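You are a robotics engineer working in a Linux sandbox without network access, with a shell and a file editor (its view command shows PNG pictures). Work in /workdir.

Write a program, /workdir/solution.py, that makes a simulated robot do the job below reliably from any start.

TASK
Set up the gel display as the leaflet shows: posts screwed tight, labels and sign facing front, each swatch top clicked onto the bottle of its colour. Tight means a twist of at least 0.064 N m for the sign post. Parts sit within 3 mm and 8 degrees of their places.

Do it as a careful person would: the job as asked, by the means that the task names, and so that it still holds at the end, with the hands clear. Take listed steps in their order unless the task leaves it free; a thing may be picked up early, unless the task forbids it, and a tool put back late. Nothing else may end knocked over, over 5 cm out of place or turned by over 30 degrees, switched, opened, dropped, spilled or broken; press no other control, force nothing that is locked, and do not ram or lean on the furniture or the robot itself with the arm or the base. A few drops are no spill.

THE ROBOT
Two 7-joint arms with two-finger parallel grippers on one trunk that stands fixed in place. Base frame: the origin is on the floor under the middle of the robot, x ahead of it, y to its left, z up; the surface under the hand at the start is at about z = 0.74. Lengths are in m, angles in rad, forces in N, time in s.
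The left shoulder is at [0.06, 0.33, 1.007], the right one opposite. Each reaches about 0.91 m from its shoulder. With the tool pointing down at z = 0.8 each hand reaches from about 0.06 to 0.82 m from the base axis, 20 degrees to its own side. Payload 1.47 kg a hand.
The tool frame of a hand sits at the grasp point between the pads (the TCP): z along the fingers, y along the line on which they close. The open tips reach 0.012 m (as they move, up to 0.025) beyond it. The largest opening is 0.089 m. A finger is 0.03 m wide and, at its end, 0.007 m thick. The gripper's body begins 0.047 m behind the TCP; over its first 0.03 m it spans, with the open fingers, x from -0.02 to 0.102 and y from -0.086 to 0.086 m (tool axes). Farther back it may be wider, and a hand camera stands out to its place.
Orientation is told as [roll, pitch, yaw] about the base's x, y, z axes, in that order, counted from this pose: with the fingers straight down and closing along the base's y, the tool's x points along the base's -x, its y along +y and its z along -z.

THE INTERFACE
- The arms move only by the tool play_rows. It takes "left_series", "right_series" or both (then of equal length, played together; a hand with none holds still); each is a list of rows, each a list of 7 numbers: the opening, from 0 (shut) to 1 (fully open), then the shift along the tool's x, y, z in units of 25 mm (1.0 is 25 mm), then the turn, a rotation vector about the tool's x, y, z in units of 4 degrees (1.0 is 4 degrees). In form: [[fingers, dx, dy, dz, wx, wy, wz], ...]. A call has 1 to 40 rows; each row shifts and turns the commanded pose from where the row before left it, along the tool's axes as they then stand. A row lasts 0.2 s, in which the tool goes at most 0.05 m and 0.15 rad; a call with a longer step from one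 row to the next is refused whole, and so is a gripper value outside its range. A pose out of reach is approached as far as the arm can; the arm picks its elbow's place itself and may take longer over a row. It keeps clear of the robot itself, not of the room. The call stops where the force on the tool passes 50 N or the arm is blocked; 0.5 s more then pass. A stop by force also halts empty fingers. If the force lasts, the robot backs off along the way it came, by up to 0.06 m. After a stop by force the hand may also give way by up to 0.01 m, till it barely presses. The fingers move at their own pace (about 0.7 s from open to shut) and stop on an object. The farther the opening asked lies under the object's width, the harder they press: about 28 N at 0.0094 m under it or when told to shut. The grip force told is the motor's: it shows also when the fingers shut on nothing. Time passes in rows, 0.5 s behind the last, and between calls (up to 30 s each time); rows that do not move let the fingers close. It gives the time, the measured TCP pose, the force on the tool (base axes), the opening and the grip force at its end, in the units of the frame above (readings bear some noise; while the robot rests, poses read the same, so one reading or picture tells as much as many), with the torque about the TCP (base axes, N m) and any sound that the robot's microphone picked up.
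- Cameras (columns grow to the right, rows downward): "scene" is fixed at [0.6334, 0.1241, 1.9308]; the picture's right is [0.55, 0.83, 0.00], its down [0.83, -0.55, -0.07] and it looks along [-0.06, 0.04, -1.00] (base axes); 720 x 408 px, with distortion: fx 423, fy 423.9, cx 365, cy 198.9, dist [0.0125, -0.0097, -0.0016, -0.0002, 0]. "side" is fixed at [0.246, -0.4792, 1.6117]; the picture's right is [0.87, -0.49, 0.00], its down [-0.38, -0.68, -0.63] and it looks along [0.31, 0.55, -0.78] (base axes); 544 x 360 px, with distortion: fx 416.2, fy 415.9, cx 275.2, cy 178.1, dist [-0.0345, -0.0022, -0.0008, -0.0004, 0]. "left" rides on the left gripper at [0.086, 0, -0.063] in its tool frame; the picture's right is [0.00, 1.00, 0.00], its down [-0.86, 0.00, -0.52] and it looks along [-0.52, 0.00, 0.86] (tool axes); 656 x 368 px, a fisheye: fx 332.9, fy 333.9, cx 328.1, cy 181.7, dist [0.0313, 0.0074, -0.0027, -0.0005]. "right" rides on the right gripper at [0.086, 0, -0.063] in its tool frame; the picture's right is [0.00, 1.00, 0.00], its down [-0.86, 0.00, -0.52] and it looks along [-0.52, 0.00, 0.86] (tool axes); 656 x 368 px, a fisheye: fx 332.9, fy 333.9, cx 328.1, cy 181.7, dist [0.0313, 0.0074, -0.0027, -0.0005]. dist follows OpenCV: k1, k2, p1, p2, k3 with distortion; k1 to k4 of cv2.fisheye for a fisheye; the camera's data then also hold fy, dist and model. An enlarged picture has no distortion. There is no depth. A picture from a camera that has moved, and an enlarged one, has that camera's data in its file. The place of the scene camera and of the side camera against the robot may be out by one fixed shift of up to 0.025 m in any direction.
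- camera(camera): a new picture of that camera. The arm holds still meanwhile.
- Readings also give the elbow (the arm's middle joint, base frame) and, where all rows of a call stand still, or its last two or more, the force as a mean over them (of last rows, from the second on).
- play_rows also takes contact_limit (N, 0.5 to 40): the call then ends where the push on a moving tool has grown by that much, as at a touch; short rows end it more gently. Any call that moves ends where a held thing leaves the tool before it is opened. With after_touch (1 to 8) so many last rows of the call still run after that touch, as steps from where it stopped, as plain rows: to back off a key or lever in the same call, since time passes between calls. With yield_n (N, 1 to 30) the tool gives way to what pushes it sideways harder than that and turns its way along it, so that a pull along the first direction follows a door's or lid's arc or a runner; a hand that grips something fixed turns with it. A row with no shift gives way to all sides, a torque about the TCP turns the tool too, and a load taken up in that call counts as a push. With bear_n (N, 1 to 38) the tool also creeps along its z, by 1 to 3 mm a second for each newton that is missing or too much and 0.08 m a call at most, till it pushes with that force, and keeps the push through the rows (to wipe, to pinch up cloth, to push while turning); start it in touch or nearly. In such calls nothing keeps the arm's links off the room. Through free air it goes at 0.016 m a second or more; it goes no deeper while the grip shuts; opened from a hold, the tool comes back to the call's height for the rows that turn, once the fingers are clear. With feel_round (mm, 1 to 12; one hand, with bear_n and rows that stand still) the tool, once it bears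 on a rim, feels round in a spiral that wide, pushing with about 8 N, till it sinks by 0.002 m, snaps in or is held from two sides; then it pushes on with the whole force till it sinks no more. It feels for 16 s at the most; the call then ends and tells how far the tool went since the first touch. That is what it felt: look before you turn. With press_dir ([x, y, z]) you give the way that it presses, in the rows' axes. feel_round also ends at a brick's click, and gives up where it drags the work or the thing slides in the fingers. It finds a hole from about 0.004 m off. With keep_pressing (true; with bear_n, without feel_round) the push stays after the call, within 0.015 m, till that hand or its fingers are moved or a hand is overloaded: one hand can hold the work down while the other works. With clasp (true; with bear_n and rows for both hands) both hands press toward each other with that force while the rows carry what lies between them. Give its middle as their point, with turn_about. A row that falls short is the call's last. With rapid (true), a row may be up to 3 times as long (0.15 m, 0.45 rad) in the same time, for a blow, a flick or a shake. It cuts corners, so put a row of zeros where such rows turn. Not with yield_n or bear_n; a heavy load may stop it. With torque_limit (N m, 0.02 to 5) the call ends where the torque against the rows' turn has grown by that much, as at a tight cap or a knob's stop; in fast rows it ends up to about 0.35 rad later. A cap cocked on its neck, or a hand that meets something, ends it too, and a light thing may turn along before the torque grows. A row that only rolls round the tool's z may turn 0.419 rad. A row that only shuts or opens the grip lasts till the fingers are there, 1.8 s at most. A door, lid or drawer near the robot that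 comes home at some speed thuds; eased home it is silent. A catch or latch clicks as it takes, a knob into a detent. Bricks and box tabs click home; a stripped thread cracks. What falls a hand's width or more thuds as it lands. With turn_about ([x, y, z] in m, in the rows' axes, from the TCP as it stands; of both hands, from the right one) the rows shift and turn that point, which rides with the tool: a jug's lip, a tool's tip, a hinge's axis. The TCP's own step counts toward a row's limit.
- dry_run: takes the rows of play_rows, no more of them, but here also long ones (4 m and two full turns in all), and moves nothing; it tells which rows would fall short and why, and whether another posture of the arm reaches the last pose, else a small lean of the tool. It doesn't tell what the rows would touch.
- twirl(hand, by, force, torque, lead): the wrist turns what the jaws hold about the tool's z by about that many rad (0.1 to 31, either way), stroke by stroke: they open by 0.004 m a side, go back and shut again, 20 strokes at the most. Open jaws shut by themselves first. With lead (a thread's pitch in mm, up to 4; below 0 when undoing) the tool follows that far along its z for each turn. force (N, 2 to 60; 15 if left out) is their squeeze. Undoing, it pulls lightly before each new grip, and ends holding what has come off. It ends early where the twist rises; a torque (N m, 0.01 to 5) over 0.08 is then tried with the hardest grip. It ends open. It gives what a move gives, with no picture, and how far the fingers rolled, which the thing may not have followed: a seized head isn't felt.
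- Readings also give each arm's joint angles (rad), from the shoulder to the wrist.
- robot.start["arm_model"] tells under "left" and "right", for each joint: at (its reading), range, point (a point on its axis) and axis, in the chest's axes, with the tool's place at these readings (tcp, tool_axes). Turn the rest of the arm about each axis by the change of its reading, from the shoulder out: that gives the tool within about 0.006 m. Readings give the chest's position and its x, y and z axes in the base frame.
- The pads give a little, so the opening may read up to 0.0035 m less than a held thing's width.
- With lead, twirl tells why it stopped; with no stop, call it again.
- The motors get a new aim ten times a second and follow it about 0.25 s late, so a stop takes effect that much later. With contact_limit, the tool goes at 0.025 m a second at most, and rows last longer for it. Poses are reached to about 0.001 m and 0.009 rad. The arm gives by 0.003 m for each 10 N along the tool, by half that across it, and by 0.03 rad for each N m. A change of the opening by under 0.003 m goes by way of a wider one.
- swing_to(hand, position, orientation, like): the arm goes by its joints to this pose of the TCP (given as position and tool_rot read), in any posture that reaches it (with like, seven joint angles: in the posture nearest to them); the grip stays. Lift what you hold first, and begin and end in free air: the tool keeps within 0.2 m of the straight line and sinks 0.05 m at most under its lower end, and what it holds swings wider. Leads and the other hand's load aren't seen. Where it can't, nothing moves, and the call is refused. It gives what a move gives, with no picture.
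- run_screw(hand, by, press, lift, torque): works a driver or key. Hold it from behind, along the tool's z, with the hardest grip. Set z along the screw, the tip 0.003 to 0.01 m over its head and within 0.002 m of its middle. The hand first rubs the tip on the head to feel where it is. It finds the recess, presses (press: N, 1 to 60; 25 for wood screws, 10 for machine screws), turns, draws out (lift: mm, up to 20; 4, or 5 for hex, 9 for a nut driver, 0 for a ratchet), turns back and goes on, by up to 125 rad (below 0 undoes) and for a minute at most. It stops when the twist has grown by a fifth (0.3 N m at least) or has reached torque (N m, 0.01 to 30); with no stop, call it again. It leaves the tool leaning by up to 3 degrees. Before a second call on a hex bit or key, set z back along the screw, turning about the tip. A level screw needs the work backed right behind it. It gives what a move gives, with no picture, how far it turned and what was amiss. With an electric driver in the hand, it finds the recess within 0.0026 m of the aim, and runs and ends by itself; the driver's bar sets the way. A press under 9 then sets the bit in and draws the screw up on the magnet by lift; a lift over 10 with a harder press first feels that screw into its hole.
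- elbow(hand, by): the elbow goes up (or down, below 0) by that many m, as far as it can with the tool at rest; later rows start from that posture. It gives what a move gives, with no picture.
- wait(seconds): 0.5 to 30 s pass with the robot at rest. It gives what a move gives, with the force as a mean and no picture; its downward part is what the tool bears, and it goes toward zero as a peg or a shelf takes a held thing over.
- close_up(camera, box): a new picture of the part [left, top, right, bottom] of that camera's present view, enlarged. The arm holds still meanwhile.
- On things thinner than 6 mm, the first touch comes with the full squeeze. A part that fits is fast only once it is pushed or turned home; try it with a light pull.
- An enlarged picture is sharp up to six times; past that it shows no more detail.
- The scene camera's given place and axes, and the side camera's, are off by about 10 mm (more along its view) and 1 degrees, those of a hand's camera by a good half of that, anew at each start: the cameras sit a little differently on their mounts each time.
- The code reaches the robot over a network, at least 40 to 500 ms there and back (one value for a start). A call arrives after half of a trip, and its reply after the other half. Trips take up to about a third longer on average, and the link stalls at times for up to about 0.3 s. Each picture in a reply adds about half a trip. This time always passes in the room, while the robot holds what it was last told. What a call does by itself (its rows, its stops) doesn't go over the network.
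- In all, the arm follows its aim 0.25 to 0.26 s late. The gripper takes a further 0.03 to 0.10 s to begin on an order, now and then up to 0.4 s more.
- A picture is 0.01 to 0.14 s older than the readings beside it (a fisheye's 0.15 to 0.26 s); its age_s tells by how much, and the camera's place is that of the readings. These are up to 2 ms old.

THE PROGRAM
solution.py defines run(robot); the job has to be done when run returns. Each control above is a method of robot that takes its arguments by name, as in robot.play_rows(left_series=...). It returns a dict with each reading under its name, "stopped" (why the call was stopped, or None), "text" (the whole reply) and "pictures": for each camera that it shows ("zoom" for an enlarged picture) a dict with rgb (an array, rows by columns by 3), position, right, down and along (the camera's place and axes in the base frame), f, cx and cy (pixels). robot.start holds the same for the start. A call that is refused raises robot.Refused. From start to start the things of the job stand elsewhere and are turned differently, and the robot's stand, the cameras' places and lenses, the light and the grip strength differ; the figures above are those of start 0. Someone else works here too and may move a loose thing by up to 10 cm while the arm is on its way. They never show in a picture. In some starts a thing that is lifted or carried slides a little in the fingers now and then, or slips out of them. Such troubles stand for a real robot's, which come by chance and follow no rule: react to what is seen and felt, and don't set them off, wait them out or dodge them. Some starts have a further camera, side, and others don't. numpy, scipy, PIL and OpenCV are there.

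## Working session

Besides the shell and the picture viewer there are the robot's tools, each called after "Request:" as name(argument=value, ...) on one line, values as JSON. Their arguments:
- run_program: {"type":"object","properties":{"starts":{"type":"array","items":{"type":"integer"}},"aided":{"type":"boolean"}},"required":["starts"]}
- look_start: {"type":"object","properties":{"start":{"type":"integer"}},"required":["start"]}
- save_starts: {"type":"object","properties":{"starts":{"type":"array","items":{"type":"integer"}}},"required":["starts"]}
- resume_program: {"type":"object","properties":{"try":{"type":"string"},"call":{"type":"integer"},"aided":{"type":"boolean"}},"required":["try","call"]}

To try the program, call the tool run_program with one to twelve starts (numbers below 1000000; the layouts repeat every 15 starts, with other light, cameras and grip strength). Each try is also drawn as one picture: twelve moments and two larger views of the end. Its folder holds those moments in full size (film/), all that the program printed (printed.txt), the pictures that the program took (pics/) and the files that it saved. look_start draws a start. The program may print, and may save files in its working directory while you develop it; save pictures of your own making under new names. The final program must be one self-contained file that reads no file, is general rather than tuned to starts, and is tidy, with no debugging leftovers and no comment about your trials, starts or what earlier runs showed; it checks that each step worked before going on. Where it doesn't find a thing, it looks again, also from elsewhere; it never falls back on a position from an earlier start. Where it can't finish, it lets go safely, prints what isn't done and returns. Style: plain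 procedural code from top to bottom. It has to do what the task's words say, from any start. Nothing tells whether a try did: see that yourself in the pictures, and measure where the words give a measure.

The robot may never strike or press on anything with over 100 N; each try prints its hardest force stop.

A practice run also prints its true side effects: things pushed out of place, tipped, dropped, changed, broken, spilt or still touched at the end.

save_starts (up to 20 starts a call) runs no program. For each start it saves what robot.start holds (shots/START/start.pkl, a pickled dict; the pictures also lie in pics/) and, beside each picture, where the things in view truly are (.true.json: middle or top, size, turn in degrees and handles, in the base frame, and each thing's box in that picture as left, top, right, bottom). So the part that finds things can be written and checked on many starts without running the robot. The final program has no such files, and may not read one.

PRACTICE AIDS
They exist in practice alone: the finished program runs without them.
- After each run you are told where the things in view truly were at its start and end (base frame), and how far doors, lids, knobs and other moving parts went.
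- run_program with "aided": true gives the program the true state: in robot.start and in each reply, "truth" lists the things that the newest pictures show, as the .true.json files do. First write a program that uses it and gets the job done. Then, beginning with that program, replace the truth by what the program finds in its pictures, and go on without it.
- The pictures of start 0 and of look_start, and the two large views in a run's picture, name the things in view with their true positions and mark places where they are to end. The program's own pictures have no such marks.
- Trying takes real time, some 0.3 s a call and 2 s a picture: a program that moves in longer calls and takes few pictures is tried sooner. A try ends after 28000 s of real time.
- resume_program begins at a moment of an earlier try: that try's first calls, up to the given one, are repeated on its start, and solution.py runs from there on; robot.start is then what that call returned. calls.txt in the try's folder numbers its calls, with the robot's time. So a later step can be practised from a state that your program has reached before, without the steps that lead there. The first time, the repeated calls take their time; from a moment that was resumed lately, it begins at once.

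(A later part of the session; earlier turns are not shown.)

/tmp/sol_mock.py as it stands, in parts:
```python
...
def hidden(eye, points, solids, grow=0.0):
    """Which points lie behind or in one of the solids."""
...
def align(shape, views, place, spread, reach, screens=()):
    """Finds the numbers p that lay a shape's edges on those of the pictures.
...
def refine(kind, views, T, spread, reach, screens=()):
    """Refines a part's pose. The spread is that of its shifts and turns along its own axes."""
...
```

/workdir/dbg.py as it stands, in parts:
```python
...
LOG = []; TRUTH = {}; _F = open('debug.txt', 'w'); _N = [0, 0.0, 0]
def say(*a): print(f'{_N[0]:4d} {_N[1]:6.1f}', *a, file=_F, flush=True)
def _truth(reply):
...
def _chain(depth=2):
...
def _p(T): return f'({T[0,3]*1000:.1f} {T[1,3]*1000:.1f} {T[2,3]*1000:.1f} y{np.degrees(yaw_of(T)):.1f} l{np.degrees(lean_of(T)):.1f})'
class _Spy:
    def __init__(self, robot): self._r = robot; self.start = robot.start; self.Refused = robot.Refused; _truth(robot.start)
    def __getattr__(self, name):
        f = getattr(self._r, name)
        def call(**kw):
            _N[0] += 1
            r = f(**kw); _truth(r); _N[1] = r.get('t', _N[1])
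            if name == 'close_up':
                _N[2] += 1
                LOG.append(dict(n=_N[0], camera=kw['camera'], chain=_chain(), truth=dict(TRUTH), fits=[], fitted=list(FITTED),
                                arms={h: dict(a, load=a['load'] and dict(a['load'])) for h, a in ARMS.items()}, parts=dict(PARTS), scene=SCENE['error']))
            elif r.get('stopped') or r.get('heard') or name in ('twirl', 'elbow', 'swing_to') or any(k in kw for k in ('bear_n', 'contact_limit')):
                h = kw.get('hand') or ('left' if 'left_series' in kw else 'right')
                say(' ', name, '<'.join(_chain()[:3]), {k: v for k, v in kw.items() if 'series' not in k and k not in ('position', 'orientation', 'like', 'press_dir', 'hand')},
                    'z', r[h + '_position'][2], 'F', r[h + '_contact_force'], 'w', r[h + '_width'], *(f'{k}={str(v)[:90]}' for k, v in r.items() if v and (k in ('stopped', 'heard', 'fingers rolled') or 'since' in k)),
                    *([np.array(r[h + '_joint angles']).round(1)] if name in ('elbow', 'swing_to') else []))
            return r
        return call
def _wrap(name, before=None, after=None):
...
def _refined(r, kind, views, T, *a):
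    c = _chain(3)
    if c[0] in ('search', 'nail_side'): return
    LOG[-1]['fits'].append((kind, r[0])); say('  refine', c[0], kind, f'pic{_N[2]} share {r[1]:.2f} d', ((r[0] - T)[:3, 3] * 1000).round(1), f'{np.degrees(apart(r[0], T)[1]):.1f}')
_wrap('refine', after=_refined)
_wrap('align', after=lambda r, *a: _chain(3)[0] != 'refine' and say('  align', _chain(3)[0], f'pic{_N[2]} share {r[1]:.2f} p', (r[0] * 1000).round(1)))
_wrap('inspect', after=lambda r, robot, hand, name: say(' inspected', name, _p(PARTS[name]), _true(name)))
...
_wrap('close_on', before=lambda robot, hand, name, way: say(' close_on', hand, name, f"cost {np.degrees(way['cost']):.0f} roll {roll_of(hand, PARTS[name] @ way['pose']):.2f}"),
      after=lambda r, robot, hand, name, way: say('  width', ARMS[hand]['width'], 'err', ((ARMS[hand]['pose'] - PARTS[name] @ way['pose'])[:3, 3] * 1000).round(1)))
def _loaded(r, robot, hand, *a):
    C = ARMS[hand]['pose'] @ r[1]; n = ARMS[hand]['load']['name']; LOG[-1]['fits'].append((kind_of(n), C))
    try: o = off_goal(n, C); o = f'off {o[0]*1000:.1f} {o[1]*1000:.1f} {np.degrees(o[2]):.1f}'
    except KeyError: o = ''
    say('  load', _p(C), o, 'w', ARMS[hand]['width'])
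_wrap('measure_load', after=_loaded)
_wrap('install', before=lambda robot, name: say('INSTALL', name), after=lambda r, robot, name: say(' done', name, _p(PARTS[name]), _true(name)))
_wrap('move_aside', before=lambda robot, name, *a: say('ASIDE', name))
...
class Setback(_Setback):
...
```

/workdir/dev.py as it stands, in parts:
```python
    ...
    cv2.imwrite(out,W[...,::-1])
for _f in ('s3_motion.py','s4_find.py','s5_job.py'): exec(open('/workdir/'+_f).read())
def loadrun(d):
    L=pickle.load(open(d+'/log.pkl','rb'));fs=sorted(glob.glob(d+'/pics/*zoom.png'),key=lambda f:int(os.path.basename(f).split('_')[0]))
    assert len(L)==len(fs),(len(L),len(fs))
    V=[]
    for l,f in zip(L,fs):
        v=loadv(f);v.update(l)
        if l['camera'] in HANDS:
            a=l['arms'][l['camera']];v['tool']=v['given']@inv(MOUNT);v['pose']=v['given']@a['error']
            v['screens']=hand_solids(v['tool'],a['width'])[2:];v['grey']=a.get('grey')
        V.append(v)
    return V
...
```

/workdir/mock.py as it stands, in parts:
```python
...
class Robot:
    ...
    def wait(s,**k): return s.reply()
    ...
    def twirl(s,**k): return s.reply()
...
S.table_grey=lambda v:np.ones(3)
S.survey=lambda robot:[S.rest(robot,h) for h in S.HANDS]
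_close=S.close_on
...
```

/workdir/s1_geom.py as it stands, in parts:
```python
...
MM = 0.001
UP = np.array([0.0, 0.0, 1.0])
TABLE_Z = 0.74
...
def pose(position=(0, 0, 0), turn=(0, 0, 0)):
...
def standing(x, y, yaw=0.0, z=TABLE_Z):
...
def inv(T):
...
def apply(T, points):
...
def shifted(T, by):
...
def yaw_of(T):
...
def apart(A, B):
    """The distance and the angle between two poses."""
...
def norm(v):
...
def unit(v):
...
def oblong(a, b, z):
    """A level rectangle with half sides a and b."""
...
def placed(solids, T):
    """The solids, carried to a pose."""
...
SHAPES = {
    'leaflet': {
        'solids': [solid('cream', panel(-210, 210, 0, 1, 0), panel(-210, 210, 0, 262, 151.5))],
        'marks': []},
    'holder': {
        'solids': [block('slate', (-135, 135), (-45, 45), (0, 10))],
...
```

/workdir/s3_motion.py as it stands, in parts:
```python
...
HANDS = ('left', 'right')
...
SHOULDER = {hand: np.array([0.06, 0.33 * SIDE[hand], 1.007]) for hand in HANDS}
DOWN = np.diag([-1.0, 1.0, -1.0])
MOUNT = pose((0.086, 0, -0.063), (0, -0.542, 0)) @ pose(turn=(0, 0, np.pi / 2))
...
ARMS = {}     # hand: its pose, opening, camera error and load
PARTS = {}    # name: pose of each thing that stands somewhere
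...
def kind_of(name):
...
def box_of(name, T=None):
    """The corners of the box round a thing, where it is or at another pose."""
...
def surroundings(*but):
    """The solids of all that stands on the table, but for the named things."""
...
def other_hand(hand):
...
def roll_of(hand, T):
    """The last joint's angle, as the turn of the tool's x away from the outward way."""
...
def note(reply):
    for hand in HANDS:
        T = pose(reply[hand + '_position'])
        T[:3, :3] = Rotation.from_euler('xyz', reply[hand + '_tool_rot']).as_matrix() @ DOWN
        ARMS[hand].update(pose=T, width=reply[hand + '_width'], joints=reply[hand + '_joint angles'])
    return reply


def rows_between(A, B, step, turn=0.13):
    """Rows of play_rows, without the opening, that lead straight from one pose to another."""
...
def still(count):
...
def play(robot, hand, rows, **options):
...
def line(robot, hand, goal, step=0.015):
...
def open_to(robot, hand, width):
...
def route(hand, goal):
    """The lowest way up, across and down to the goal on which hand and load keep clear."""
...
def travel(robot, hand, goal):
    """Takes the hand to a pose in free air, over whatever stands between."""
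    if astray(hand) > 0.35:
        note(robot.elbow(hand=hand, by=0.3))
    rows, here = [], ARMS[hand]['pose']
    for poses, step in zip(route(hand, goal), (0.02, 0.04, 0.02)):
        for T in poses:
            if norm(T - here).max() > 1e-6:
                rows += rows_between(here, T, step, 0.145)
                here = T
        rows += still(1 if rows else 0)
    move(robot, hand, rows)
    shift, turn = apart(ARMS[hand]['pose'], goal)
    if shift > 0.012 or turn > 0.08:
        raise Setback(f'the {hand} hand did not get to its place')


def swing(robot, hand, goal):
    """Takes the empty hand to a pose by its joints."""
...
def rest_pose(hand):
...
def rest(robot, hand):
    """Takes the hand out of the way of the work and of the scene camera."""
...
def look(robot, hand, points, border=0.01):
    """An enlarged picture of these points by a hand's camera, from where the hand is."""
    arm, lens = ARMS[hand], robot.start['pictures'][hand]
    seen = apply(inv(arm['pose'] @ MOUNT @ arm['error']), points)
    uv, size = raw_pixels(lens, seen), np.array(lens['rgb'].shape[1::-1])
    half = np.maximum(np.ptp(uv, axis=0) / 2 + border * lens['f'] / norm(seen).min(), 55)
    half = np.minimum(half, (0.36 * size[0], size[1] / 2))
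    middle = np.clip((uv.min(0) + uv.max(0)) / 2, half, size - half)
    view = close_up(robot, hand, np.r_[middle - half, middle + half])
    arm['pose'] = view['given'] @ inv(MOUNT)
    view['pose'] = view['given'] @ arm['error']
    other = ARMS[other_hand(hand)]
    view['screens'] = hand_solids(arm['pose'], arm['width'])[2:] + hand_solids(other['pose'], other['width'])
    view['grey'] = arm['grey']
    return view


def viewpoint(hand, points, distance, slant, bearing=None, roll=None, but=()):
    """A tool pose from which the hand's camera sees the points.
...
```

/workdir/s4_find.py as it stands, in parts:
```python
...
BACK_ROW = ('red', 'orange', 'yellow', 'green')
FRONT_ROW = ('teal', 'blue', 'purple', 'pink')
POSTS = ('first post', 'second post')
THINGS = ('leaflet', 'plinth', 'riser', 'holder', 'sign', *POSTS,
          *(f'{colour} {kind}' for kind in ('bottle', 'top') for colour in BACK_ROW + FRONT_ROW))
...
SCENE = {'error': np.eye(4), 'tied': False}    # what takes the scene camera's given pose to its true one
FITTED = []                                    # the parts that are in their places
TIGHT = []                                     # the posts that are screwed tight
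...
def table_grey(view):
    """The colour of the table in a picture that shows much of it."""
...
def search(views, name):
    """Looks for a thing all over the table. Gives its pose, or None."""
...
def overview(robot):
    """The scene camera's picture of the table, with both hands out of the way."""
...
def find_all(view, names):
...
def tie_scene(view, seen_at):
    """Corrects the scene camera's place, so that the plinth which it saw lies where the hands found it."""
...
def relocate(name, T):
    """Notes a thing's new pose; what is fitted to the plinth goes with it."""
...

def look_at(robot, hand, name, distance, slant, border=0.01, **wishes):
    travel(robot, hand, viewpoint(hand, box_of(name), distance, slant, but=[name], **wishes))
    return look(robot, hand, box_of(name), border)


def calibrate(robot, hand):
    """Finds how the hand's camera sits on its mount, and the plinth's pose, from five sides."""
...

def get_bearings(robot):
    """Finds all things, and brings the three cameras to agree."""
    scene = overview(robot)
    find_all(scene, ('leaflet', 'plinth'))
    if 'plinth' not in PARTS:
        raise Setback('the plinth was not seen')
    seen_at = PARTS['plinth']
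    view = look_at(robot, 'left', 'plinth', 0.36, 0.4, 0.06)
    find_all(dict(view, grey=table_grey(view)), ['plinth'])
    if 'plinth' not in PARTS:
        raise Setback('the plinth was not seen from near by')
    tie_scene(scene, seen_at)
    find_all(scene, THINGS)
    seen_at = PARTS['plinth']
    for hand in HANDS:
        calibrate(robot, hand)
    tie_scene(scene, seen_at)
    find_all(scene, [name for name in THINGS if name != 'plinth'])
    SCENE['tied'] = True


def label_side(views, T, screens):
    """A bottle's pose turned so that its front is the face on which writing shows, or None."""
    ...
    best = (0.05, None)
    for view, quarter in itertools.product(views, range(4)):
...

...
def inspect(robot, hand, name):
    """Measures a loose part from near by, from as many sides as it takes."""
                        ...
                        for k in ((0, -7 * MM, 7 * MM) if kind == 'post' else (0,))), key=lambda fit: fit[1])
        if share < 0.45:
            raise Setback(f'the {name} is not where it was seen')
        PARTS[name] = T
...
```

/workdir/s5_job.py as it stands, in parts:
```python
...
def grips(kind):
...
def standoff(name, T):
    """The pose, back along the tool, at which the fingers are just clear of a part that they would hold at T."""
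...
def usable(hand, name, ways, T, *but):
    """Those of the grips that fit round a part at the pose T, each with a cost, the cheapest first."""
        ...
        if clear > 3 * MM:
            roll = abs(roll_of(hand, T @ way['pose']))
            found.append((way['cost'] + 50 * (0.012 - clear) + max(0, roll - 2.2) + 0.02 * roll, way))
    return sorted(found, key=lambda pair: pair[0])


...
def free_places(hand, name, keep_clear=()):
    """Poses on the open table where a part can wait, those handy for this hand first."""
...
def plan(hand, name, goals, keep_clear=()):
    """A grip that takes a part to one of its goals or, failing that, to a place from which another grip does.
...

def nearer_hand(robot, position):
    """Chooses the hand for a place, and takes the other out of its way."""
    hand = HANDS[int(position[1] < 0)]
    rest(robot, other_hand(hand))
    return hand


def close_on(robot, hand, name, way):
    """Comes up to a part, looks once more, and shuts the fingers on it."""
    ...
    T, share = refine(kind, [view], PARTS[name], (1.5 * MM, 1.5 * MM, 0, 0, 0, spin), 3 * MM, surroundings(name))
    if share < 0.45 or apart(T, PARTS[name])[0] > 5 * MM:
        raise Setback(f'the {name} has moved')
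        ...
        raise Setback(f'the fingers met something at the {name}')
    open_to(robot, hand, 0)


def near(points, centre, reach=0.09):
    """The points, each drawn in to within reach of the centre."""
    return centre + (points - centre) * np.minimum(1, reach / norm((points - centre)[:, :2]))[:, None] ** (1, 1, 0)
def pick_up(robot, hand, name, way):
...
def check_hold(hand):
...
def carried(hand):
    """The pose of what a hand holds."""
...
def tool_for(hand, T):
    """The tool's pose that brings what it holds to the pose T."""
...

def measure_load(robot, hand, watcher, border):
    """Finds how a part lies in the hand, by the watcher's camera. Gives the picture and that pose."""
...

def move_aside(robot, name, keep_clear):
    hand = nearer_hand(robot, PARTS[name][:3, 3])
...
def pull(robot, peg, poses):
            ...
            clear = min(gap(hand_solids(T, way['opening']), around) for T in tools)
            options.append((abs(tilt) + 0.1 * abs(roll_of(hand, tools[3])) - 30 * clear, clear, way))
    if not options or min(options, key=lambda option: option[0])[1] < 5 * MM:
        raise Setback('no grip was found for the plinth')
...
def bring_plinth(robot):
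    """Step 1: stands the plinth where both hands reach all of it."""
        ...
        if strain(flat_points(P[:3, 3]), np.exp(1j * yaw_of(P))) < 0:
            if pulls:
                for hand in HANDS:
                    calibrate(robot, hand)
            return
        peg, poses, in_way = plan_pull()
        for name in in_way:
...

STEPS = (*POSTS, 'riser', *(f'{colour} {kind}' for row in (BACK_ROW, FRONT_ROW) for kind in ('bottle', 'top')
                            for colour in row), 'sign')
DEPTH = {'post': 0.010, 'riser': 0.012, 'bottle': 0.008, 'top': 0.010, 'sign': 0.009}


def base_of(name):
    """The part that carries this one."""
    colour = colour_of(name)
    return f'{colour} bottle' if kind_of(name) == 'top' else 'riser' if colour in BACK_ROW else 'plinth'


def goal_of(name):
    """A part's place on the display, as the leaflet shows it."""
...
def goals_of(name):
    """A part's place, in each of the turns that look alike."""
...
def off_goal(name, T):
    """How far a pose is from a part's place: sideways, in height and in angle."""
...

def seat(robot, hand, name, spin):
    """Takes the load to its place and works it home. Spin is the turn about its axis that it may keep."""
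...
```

```bash
cd /workdir; cp s5_job.py old/s5_ctx4a.py; python3 - <<'EOF'
def sub(f,a,b):
    s=open(f).read(); assert s.count(a)==1,(f,a,s.count(a)); open(f,'w').write(s.replace(a,b))
def between(f,a,b,new):
    s=open(f).read(); i=s.index(a); j=s.index(b,i) if b else len(s); open(f,'w').write(s[:i]+new+s[j:])
f='s3_motion.py'
sub(f,"""        ARMS[hand].update(pose=T, width=""","""        ARMS[hand].update(pose=T @ ARMS[hand]['drift'], width=""")
sub(f,"""    arm['pose'] = view['given'] @ inv(MOUNT)
""","""    tool = view['given'] @ inv(MOUNT)
    arm.update(pose=tool, drift=arm['drift'] @ inv(arm['pose']) @ tool)
""")
sub(f,"""    for poses, step in zip(route(hand, goal), (0.02, 0.04, 0.02)):
        for T in poses:
            if norm(T - here).max() > 1e-6:
                rows += rows_between(here, T, step, 0.145)
""","""    for poses, step in zip(route(hand, goal), (0.02, 0.04, 0.02)):
        for T in poses:
            if norm(T - here).max() > 1e-6:
                rows += rows_between(here, T, 0.012 if apart(T, goal)[0] < 0.02 else step, 0.145)
""")
f='s4_find.py'
between(f,"def get_bearings(","def label_side(",'''def sight_plinth(robot, hand):
    """Measures the plinth anew after it was touched."""
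    view = look_at(robot, hand, 'plinth', 0.3, 0.5, 0.02)
    T, share = refine('plinth', [view], PARTS['plinth'], (5 * MM, 5 * MM, 0, 0, 0, 0.03), 0.01, surroundings('plinth'))
    if share < SURE['plinth']:
        raise Setback('the plinth has moved')
    relocate('plinth', T)


def seek(robot, names, last_seen):
    """Looks with the hands for what the scene camera didn't find: where it was last, then all over the table."""
    spots = [last_seen[name][:3, 3] for name in names if name in last_seen] + [None]
    for spot in spots[:-1] + [np.array((x, y, TABLE_Z)) for x, y in LOOKOUTS]:
        missing = [name for name in names if name not in PARTS]
        if not missing:
            return
        hand = nearer_hand(robot, spot)
        square = oblong(130, 130, 0) + (*spot[:2], TABLE_Z)
        travel(robot, hand, viewpoint(hand, square, 0.4, 0.35, but=PARTS))
        view = look(robot, hand, square, 0.15)
        find_all(dict(view, grey=table_grey(view)), missing)


def get_bearings(robot):
    """Finds all things, and brings the three cameras to agree."""
    scene = overview(robot)
    find_all(scene, ('leaflet', 'plinth'))
    seek(robot, ['plinth'], {})
    if 'plinth' not in PARTS:
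        raise Setback('the plinth was not seen')
    seen_at = PARTS['plinth']
    view = look_at(robot, 'left', 'plinth', 0.36, 0.4, 0.06)
    find_all(dict(view, grey=table_grey(view)), ['plinth'])
    if 'plinth' not in PARTS:
        raise Setback('the plinth was not seen from near by')
    tie_scene(scene, seen_at)
    find_all(scene, THINGS)
    seen_at = PARTS['plinth']
    for hand in HANDS:
        calibrate(robot, hand)
    tie_scene(scene, seen_at)
    find_all(scene, [name for name in THINGS if name != 'plinth'])
    SCENE['tied'] = True
    seek(robot, STEPS, {})


def survey(robot):
    """Finds anew the plinth and all that is not yet fitted to it."""
    scene, last_seen = overview(robot), dict(PARTS)
    T, share = refine('plinth', [scene], PARTS['plinth'], (0.01, 0.01, 0, 0, 0, 0.1), 0.03, surroundings('plinth'))
    if share < SURE['plinth']:
        T = search([scene], 'plinth')
    if T is None:
        raise Setback('the plinth was not seen')
    if apart(T, PARTS['plinth'])[0] > 3 * MM or apart(T, PARTS['plinth'])[1] > 0.02:
        relocate('plinth', T)
    loose = [name for name in STEPS if name not in FITTED]
    find_all(scene, loose)
    seek(robot, loose, last_seen)


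''')
sub(f,"""    spots = [last_seen[name][:3, 3] for name in names if name in last_seen] + [None]
    for spot in spots[:-1] + [""","""    spots = [last_seen[name][:3, 3] for name in names if name in last_seen and name not in PARTS]
    for spot in spots + [""")
between(f,"THINGS = (","SCENE = ",'''STEPS = (*POSTS, 'riser', *(f'{colour} {kind}' for row in (BACK_ROW, FRONT_ROW) for kind in ('bottle', 'top')
                            for colour in row), 'sign')
THINGS = ('leaflet', 'plinth', 'riser', 'holder', 'sign', *POSTS,
          *(f'{colour} {kind}' for kind in ('bottle', 'top') for colour in BACK_ROW + FRONT_ROW))
TABLE_MIDDLE = np.array([0.66, 0.08, TABLE_Z])
LOOKOUTS = ((0.42, 0.12), (0.42, 0.45), (0.75, 0.45), (0.72, 0.12), (0.75, -0.25), (0.42, -0.25))

# The share of its edges that a part shows at the least where it is truly found.
SURE = {'plinth': 0.65, 'riser': 0.75, 'sign': 0.7, 'post': 0.65, 'bottle': 0.6, 'top': 0.65}

''')
sub(f,"""def look_at(""",'''def nearer_hand(robot, position):
    """Chooses the hand for a place, and takes the other out of its way."""
    hand = HANDS[int(position[1] < 0)]
    rest(robot, other_hand(hand))
    return hand


def look_at(''')
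sub(f,"        if share < 0.45:\n","        if share < (0.4 if kind == 'top' else SURE[kind]):\n")
f='s5_job.py'
between(f,"def nearer_hand(","def close_on(","")
sub(f,"    if share < 0.45 or apart(T, PARTS[name])[0] > 5 * MM:","    if share < SURE[kind] or apart(T, PARTS[name])[0] > 5 * MM:")
sub(f,"""            roll = abs(roll_of(hand, T @ way['pose']))
            found.append((way['cost'] + 50 * (0.012 - clear) + max(0, roll - 2.2) + 0.02 * roll, way))
""","""            roll = abs(roll_of(hand, T @ way['pose']))
            blind = hidden((T @ way['pose'] @ MOUNT)[:3, 3], (box_of(name, T) + T[:3, 3]) / 2 + 0.01 * UP, around, 2 * MM).mean()
            found.append((way['cost'] + 50 * (0.012 - clear) + max(0, roll - 2.2) + 0.02 * roll + 0.3 * blind, way))
""")
sub(f,"""    open_to(robot, hand, 0)
    check_hold(hand)
""","""    open_to(robot, hand, 0)
    check_hold(hand)
    if kind_of(name) in ('riser', 'sign'):
        measure_load(robot, hand, [hand])
""")
between(f,"def measure_load(","def move_aside(",'''def fit_load(robot, hand, eyes, border=0.01):
    """Finds how a part lies in the hand, by these hands' cameras. Gives that pose, its share of edges and the pictures."""
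    arm, load = ARMS[hand], ARMS[hand]['load']
    kind, box = kind_of(load['name']), box_of(load['name'], carried(hand))
    views = [look(robot, eye, near(box, arm['pose'][:3, 3]) if eye == hand else box, border) for eye in eyes]
    pads, down = pose((0, 0, 0.015)), unit(-UP @ arm['pose'][:3, :3] * (1, 0, 1))
    spread = (3 * MM, 0.3 * MM, 2 * MM if len(eyes) > 1 or kind == 'riser' else 1e-6, 0.004, 0.03)
    best = (None, 0.0)
    for slid, swung in itertools.product((0, 0.01, 0.02), (0, 0.12, -0.12, 0.25, -0.25)):
        def held(p):
            shift = (slid + p[0]) * down + (0, p[1], 0) + p[2] * np.cross((0, 1, 0), down)
            return pads @ pose(shift, (p[3], swung + p[4], 0)) @ inv(pads) @ load['pose']

        p, share = align(SHAPES[kind], views, lambda p, view: inv(view['pose']) @ arm['pose'] @ held(p),
                         spread, 6 * MM, surroundings())
        if best[0] is None or share > best[1] + 0.05:
            best = held(p), share
        if share > 0.83:
            break
    return *best, views


def measure_load(robot, hand, eyes, border=0.01):
    """Checks that the part is still held, and notes where it has slid to. Gives the pictures."""
    load = ARMS[hand]['load']
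    check_hold(hand)
    held, share, views = fit_load(robot, hand, eyes, border)
    if share < SURE[kind_of(load['name'])]:
        raise Setback(f"the {load['name']} has slid in the {hand} hand")
    shift, turn = apart(held, load['pose'])
    if len(eyes) > 1 or shift > 2.2 * MM or turn > 0.08:
        load['pose'] = held
    return views


def lower(robot, hand, goal, force=3.0):
    """Brings the load over its goal and down till it touches."""
    above = shifted(goal, UP * (carried(hand) - goal)[2, 3])
    line(robot, hand, tool_for(hand, above))
    rows = rows_between(ARMS[hand]['pose'], tool_for(hand, shifted(goal, -4 * MM * UP)), 2 * MM)
    reply = play(robot, hand, rows + still(1), contact_limit=force)
    check_hold(hand)
    return reply


def press(robot, hand, force, **options):
    """Pushes the load straight down."""
    way = (-UP @ ARMS[hand]['pose'][:3, :3]).tolist()
    return play(robot, hand, still(6), bear_n=force, press_dir=way, **options)


def raise_load(robot, hand, by):
    """Lifts the load gently. Tells whether it came free."""
    rows = rows_between(ARMS[hand]['pose'], shifted(ARMS[hand]['pose'], by * UP), 3 * MM)
    return not play(robot, hand, rows + still(2), contact_limit=6)['stopped']


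def let_go(robot, hand):
    """Opens the fingers and draws them back."""
    arm, load = ARMS[hand], ARMS[hand]['load']
    PARTS[load['name']] = carried(hand)
    arm['load'] = None
    open_to(robot, hand, load['way']['opening'])
    line(robot, hand, PARTS[load['name']] @ standoff(load['name'], inv(load['pose'])), 0.008)


def set_down(robot, hand, T, height=0.015):
    """Stands the load on the table, feeling its way down from this height."""
    load = ARMS[hand]['load']
    travel(robot, hand, tool_for(hand, shifted(T, height * UP)))
    try:
        measure_load(robot, hand, [hand])
    except Setback:
        check_hold(hand)
    lower(robot, hand, T, 2.0)
    let_go(robot, hand)
    PARTS[load['name']] = standing(*PARTS[load['name']][:2, 3], yaw_of(T))


''')
sub(f,"""            options.append((abs(tilt) + 0.1 * abs(roll_of(hand, tools[3])) - 30 * clear, clear, way))
""","""            creep = abs(unit(points[-1] - points[0]) @ tools[0][:3, 0])
            options.append((abs(tilt) + 0.1 * abs(roll_of(hand, tools[3])) + 0.3 * creep - 30 * clear, clear, way))
""")
sub(f,"""            if pulls:
                for hand in HANDS:
                    calibrate(robot, hand)
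            return
""","""            if pulls:
                sight_plinth(robot, nearer_hand(robot, PARTS[POSTS[0]][:3, 3] if POSTS[0] in PARTS else P[:3, 3]))
            return
""")
between(f,"STEPS = (","DEPTH = ","")
between(f,"def seat(",None,'''def call_watcher(robot, hand):
    """Brings the other hand's camera to see the load from the side. Gives the hands that see it."""
    watcher, tool = other_hand(hand), ARMS[hand]['pose']
    side = tool[:2, 1] * np.sign(tool[:2, 1] @ (SHOULDER[watcher] - tool[:3, 3])[:2])
    box = box_of(ARMS[hand]['load']['name'], carried(hand))
    travel(robot, watcher, viewpoint(watcher, box, 0.28, 1.0, np.arctan2(side[1], side[0])))
    return [hand, watcher]


def seat(robot, hand, name, spin):
    """Takes the load to its place and works it home. Spin is the turn about its axis that it may keep."""
    kind, base, arm = kind_of(name), base_of(name), ARMS[hand]
    eyes = [hand]
    for tries in range(3):
        travel(robot, hand, tool_for(hand, shifted(goal_of(name) @ spin, (DEPTH[kind] + 0.012) * UP)))
        if len(eyes) == 1 and (tries or kind in ('post', 'sign')):
            eyes = call_watcher(robot, hand)
        views = measure_load(robot, hand, eyes, 0.035)
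        screens = surroundings(base) + placed(SHAPES[kind]['solids'], carried(hand))
        T, share = refine(kind_of(base), views, PARTS[base], (1.5 * MM, 1.5 * MM, 0, 0, 0, 0.005), 3 * MM, screens)
        if share < SURE[kind_of(base)]:
            raise Setback(f'the {base} has moved')
        relocate(base, T)
        replies = [lower(robot, hand, goal_of(name) @ spin)]
        if off_goal(name, carried(hand))[1] > 2.5 * MM:
            replies.append(press(robot, hand, 8, feel_round=3))
        replies.append(press(robot, hand, 10))
        clicked = any(reply.get('heard') for reply in replies)
        if kind == 'top' and not clicked:
            clicked = press(robot, hand, 18).get('heard')
        press(robot, hand, 1)
        if kind == 'top' and clicked:
            return
        held, share, _ = fit_load(robot, hand, eyes[-1:])
        aside, high, _ = off_goal(name, arm['pose'] @ held if share > SURE[kind] else carried(hand))
        if aside < 4.5 * MM and high < 4 * MM:
            return
        if not raise_load(robot, hand, DEPTH[kind] + 0.012 - high):
            press(robot, hand, 10)
            press(robot, hand, 1)
            return
    raise Setback(f'the {name} would not go home')


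def confirm(robot, hand, name):
    """Checks by sight that a part which was just let go stands in its place."""
    kind = kind_of(name)
    spread = (1.5 * MM, 1.5 * MM, 0, 0, 0, {'post': 0, 'bottle': 0.05, 'top': 0.05}.get(kind, 0.01))
    view = look(robot, hand, near(box_of(name), ARMS[hand]['pose'][:3, 3], 0.13))
    for again in (True, False):
        T, share = refine(kind, [view], goal_of(name), spread, 4 * MM, surroundings(name))
        aside, _, turned = off_goal(name, T)
        if share > SURE[kind] and aside < 4 * MM and turned < 0.14:
            PARTS[name] = T
            return
        if again:
            view = look_at(robot, hand, name, 0.22, 0.7, bearing=yaw_of(PARTS['plinth']) - np.pi / 2)
    raise Setback(f'the {name} does not stand in its place')


def tighten(robot, name):
    """Screws a post that stands on its stud tight."""
    upright = [way for way in grips('post') if way['tilt'] == 0]
    for hand in sorted(HANDS, key=lambda hand: apart(ARMS[hand]['pose'], PARTS[name])[0]):
        rest(robot, other_hand(hand))
        ways = usable(hand, name, upright, PARTS[name])
        if ways:
            break
    else:
        raise Setback(f'no grip was found to tighten the {name}')
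    way = ways[0][1]
    close_on(robot, hand, name, way)
    tight = any('rose to the torque' in note(robot.twirl(hand=hand, by=25, force=20, torque=0.1, lead=1.0))['text']
                for _ in range(3))
    open_to(robot, hand, way['opening'])
    line(robot, hand, shifted(ARMS[hand]['pose'], 0.06 * UP), 0.008)
    if not tight:
        raise Setback(f'the {name} did not get tight')
    TIGHT.append(name)
    PARTS[name] = goal_of(name)
    sight_plinth(robot, hand)


def install(robot, name):
    """Fetches a part and fits it."""
    for _ in range(4):
        if name not in PARTS:
            raise Setback(f'the {name} was not seen')
        hand = nearer_hand(robot, PARTS[name][:3, 3])
        inspect(robot, hand, name)
        way, place, final = plan(hand, name, goals_of(name))
        pick_up(robot, hand, name, way)
        if final:
            seat(robot, hand, name, inv(goal_of(name)) @ place)
            let_go(robot, hand)
            rest(robot, other_hand(hand))
            confirm(robot, hand, name)
            FITTED.append(name)
            return
        set_down(robot, hand, place)
    raise Setback(f'the {name} could not be brought to its place')


def audit(robot):
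    """Looks over the whole display from the front."""
    front = yaw_of(PARTS['plinth']) - np.pi / 2
    hand = nearer_hand(robot, apply(PARTS['plinth'], (0, -0.3, 0)))
    box = np.vstack([box_of(name) for name in ('plinth', *FITTED)])
    views = []
    for turn in (-0.5, 0.5):
        travel(robot, hand, viewpoint(hand, box, 0.36, 0.85, front + turn, but=PARTS))
        views.append(look(robot, hand, box))
    for name in FITTED:
        refine(kind_of(name), views, PARTS[name], (1.5 * MM, 1.5 * MM, 1.5 * MM, 0, 0, 0.05), 3 * MM, surroundings(name))


def free_hand(robot, hand):
    """Stands what a hand still holds on the table."""
    arm = ARMS[hand]
    note(robot.wait(seconds=0.5))
    if arm['width'] < 5 * MM:
        arm['load'] = None
    if not arm['load']:
        return
    rest(robot, other_hand(hand))
    name = arm['load']['name']
    if not raise_load(robot, hand, 0.015):
        press(robot, hand, 2)
        return let_go(robot, hand)
    for T in itertools.islice(free_places(hand, name), 300):
        if usable(hand, name, [arm['load']['way']], T):
            return set_down(robot, hand, T, 0.08)
    raise Setback(f'no place was found to put down the {name}')


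def work(robot):
    """Does the steps that are still open, in the leaflet's order."""
    if 'riser' not in FITTED:
        bring_plinth(robot)
    for name in STEPS:
        if name not in FITTED:
            install(robot, name)
        if name in POSTS and name not in TIGHT:
            tighten(robot, name)
    audit(robot)


def run(robot):
    for hand in HANDS:
        ARMS[hand] = {'opening': 1.0, 'drift': np.eye(4), 'error': np.eye(4), 'grey': np.ones(3), 'load': None}
    note(robot.start)
    for hand in HANDS:
        swing(robot, hand, rest_pose(hand))
    setbacks = []
    while setbacks.count(len(FITTED + TIGHT)) < 4:
        try:
            for hand in HANDS:
                free_hand(robot, hand)
            (survey if SCENE['tied'] else get_bearings)(robot)
            work(robot)
            break
        except (Setback, robot.Refused) as setback:
            print('Setback:', str(setback)[:90])
            setbacks.append(len(FITTED + TIGHT))
    for step, hand in itertools.product((free_hand, rest), HANDS):
        try:
            step(robot, hand)
        except (Setback, robot.Refused) as setback:
            print('Setback:', str(setback)[:90])
    open_steps = [name for name in STEPS if name not in FITTED or name in POSTS and name not in TIGHT]
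    print('Not done: ' + ', '.join(open_steps) if open_steps else 'The display is set up.')
''')
f='dbg.py'
between(f,"def _loaded(","_wrap('install'",'''def _loaded(r, robot, hand, eyes, *a):
    ld = ARMS[hand]['load']; C = ARMS[hand]['pose'] @ r[0]; n = ld['name']
    for l in LOG[-len(eyes):]: l['fits'].append((kind_of(n), C))
    try: o = off_goal(n, C); o = f'off {o[0]*1000:.1f} {o[1]*1000:.1f} {np.degrees(o[2]):.1f}' if o[0] < .05 else ''
    except KeyError: o = ''
    t = [t for m, t in TRUTH.items() if kind_of(n) in m and (kind_of(n) not in ('bottle', 'top') or m.split()[0] == n.split()[0])]
    mid = apply(C, box_of(n, np.eye(4)).mean(0))
    if t: t = min(t, key=lambda t: norm(t['centre'] - mid)); o += f" true-fit {((t['centre'] - mid) @ ARMS[hand]['pose'][:3, :3] * 1000).round(1)}"
    say(f'  load pic{_N[2]} share {r[1]:.2f} d', ((r[0] - ld['pose'])[:3, 3] * 1000).round(1), f"{np.degrees(apart(r[0], ld['pose'])[1]):.1f}", o)
_wrap('fit_load', after=_loaded)
''')
sub(f,"_chain(3)[0] != 'refine' and","_chain(3)[0] not in ('refine', 'fit_load') and")
sub(f,"""            r = f(**kw); _truth(r);""","""            r = f(**kw); _truth(r); _track(name, kw, r);""")
sub(f,"class _Spy:",'''CMD = {}
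def _read(r, h):
    T = pose(r[h + '_position']); T[:3, :3] = Rotation.from_euler('xyz', r[h + '_tool_rot']).as_matrix() @ DOWN; return T
def _track(name, kw, r):
    if name in ('close_up', 'camera', 'wait'): return
    for h in HANDS:
        if name == 'play_rows' and h + '_series' in kw and h in CMD and not r['stopped'] and 'bear_n' not in kw:
            for row in kw[h + '_series']: CMD[h] = CMD[h] @ pose(np.array(row[1:4]) * .025, np.array(row[4:]) * np.radians(4))
            c = _chain()
            if 'close_on' in c and 'open_to' not in c: D = inv(CMD[h]) @ _read(r, h); CMD['e'] = CMD.get('e', [])[-1:] + [(D[:3, 3] * 1000).round(1)]
        elif h + '_series' in kw or kw.get('hand') == h: CMD[h] = _read(r, h)
class _Spy:''')
sub(f,"""[:3, 3] * 1000).round(1)))
def _loaded""","""[:3, 3] * 1000).round(1), 'lag', *CMD.get('e', [])))
def _loaded""")
sub(f,"say('  refine', c[0], kind,","say('  refine', c[0], kind,")
sub('mock.py',"S.survey=","S.fit_load=lambda robot,hand,eyes,b=0:(S.ARMS[hand]['load']['pose'],1.0,[S.look(robot,e,S.box_of('plinth')) for e in eyes])\nS.survey=")
sub('dev.py',"v['tool']=v['given']@inv(MOUNT)","v['tool']=v['given']@inv(MOUNT)")
EOF
./build.sh; export OMP_NUM_THREADS=1; python3 mock.py 0 1 2 3 4 5 6 7 8 9 10 11 12 13 14 | grep -v '^The display' | cut -c1-60,140-; ./build.sh dbg.py
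```

```text
0 P(0.46,0.04,-160) greTl teaB pliPl firP10 firP secP10 secPT bluT purT pinT sigS22 t=1070 calls=549 cpu=17 
1 P(0.47,0.03,-157) greT pliPl firP30 firP secP20 secP risR3purT pinT sigS52 t=1053 calls=539 cpu=15 
2 P(0.46,0.03,-18) pliPl firP10 firP secP secP risR40 risR rT sigS15 t=1012 calls=516 cpu=17 
3 P(0.49,-0.01,-23) pliP firP firP secP secP risR30 risR redigS7 t=1015 calls=517 cpu=17 
4 P(0.46,0.03,-165) pliPl firP20 firP secP10 secP risR55 rispurT pinT sigS30 t=1026 calls=526 cpu=16 
5 P(0.48,0.02,-178) pliPl firP10 firP secP10 secP risR30 risT pinT sigS22 t=1022 calls=511 cpu=16 
6 P(0.48,-0.01,34) pliPl firP10 firP secP10 secP risR12 redBgS30 t=993 calls=502 cpu=16 
7 P(0.50,0.02,105) pliPl firP10 firP secP10 secP risR30 risRinT sigS22 t=981 calls=509 cpu=16 
8 P(0.48,-0.02,-12) bluT pliP firP10 firP secP10 secP risR40 bluT purT pinT sigS15 t=1075 calls=548 cpu=18 
9 P(0.46,0.01,-9) pliPl firP10 firP secP secP risR30 risR re sigS15 t=1018 calls=516 cpu=17 
10 P(0.43,0.08,-61) bluT pliPl firP20 firP secP10 secP risR4purT pinT sigS30 t=1060 calls=532 cpu=17 
11 P(0.49,0.01,68) bluT redT pliPl firP10 firP secP10 secP r teaT bluT purT pinT sigS22 t=1125 calls=578 cpu=18 
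12 P(0.46,0.00,-7) pliPl firP10 firP secP10 secP risR10 redBinT sigS15 t=971 calls=513 cpu=17 
13 P(0.49,0.02,-172) firP10 firP secP10 secP risR40 risR redgS15 t=961 calls=503 cpu=16 
14 P(0.46,0.03,-169) pliPl firP10 firP secP secP risR30 risR purT pinT sigS15 t=1033 calls=530 cpu=17 
```

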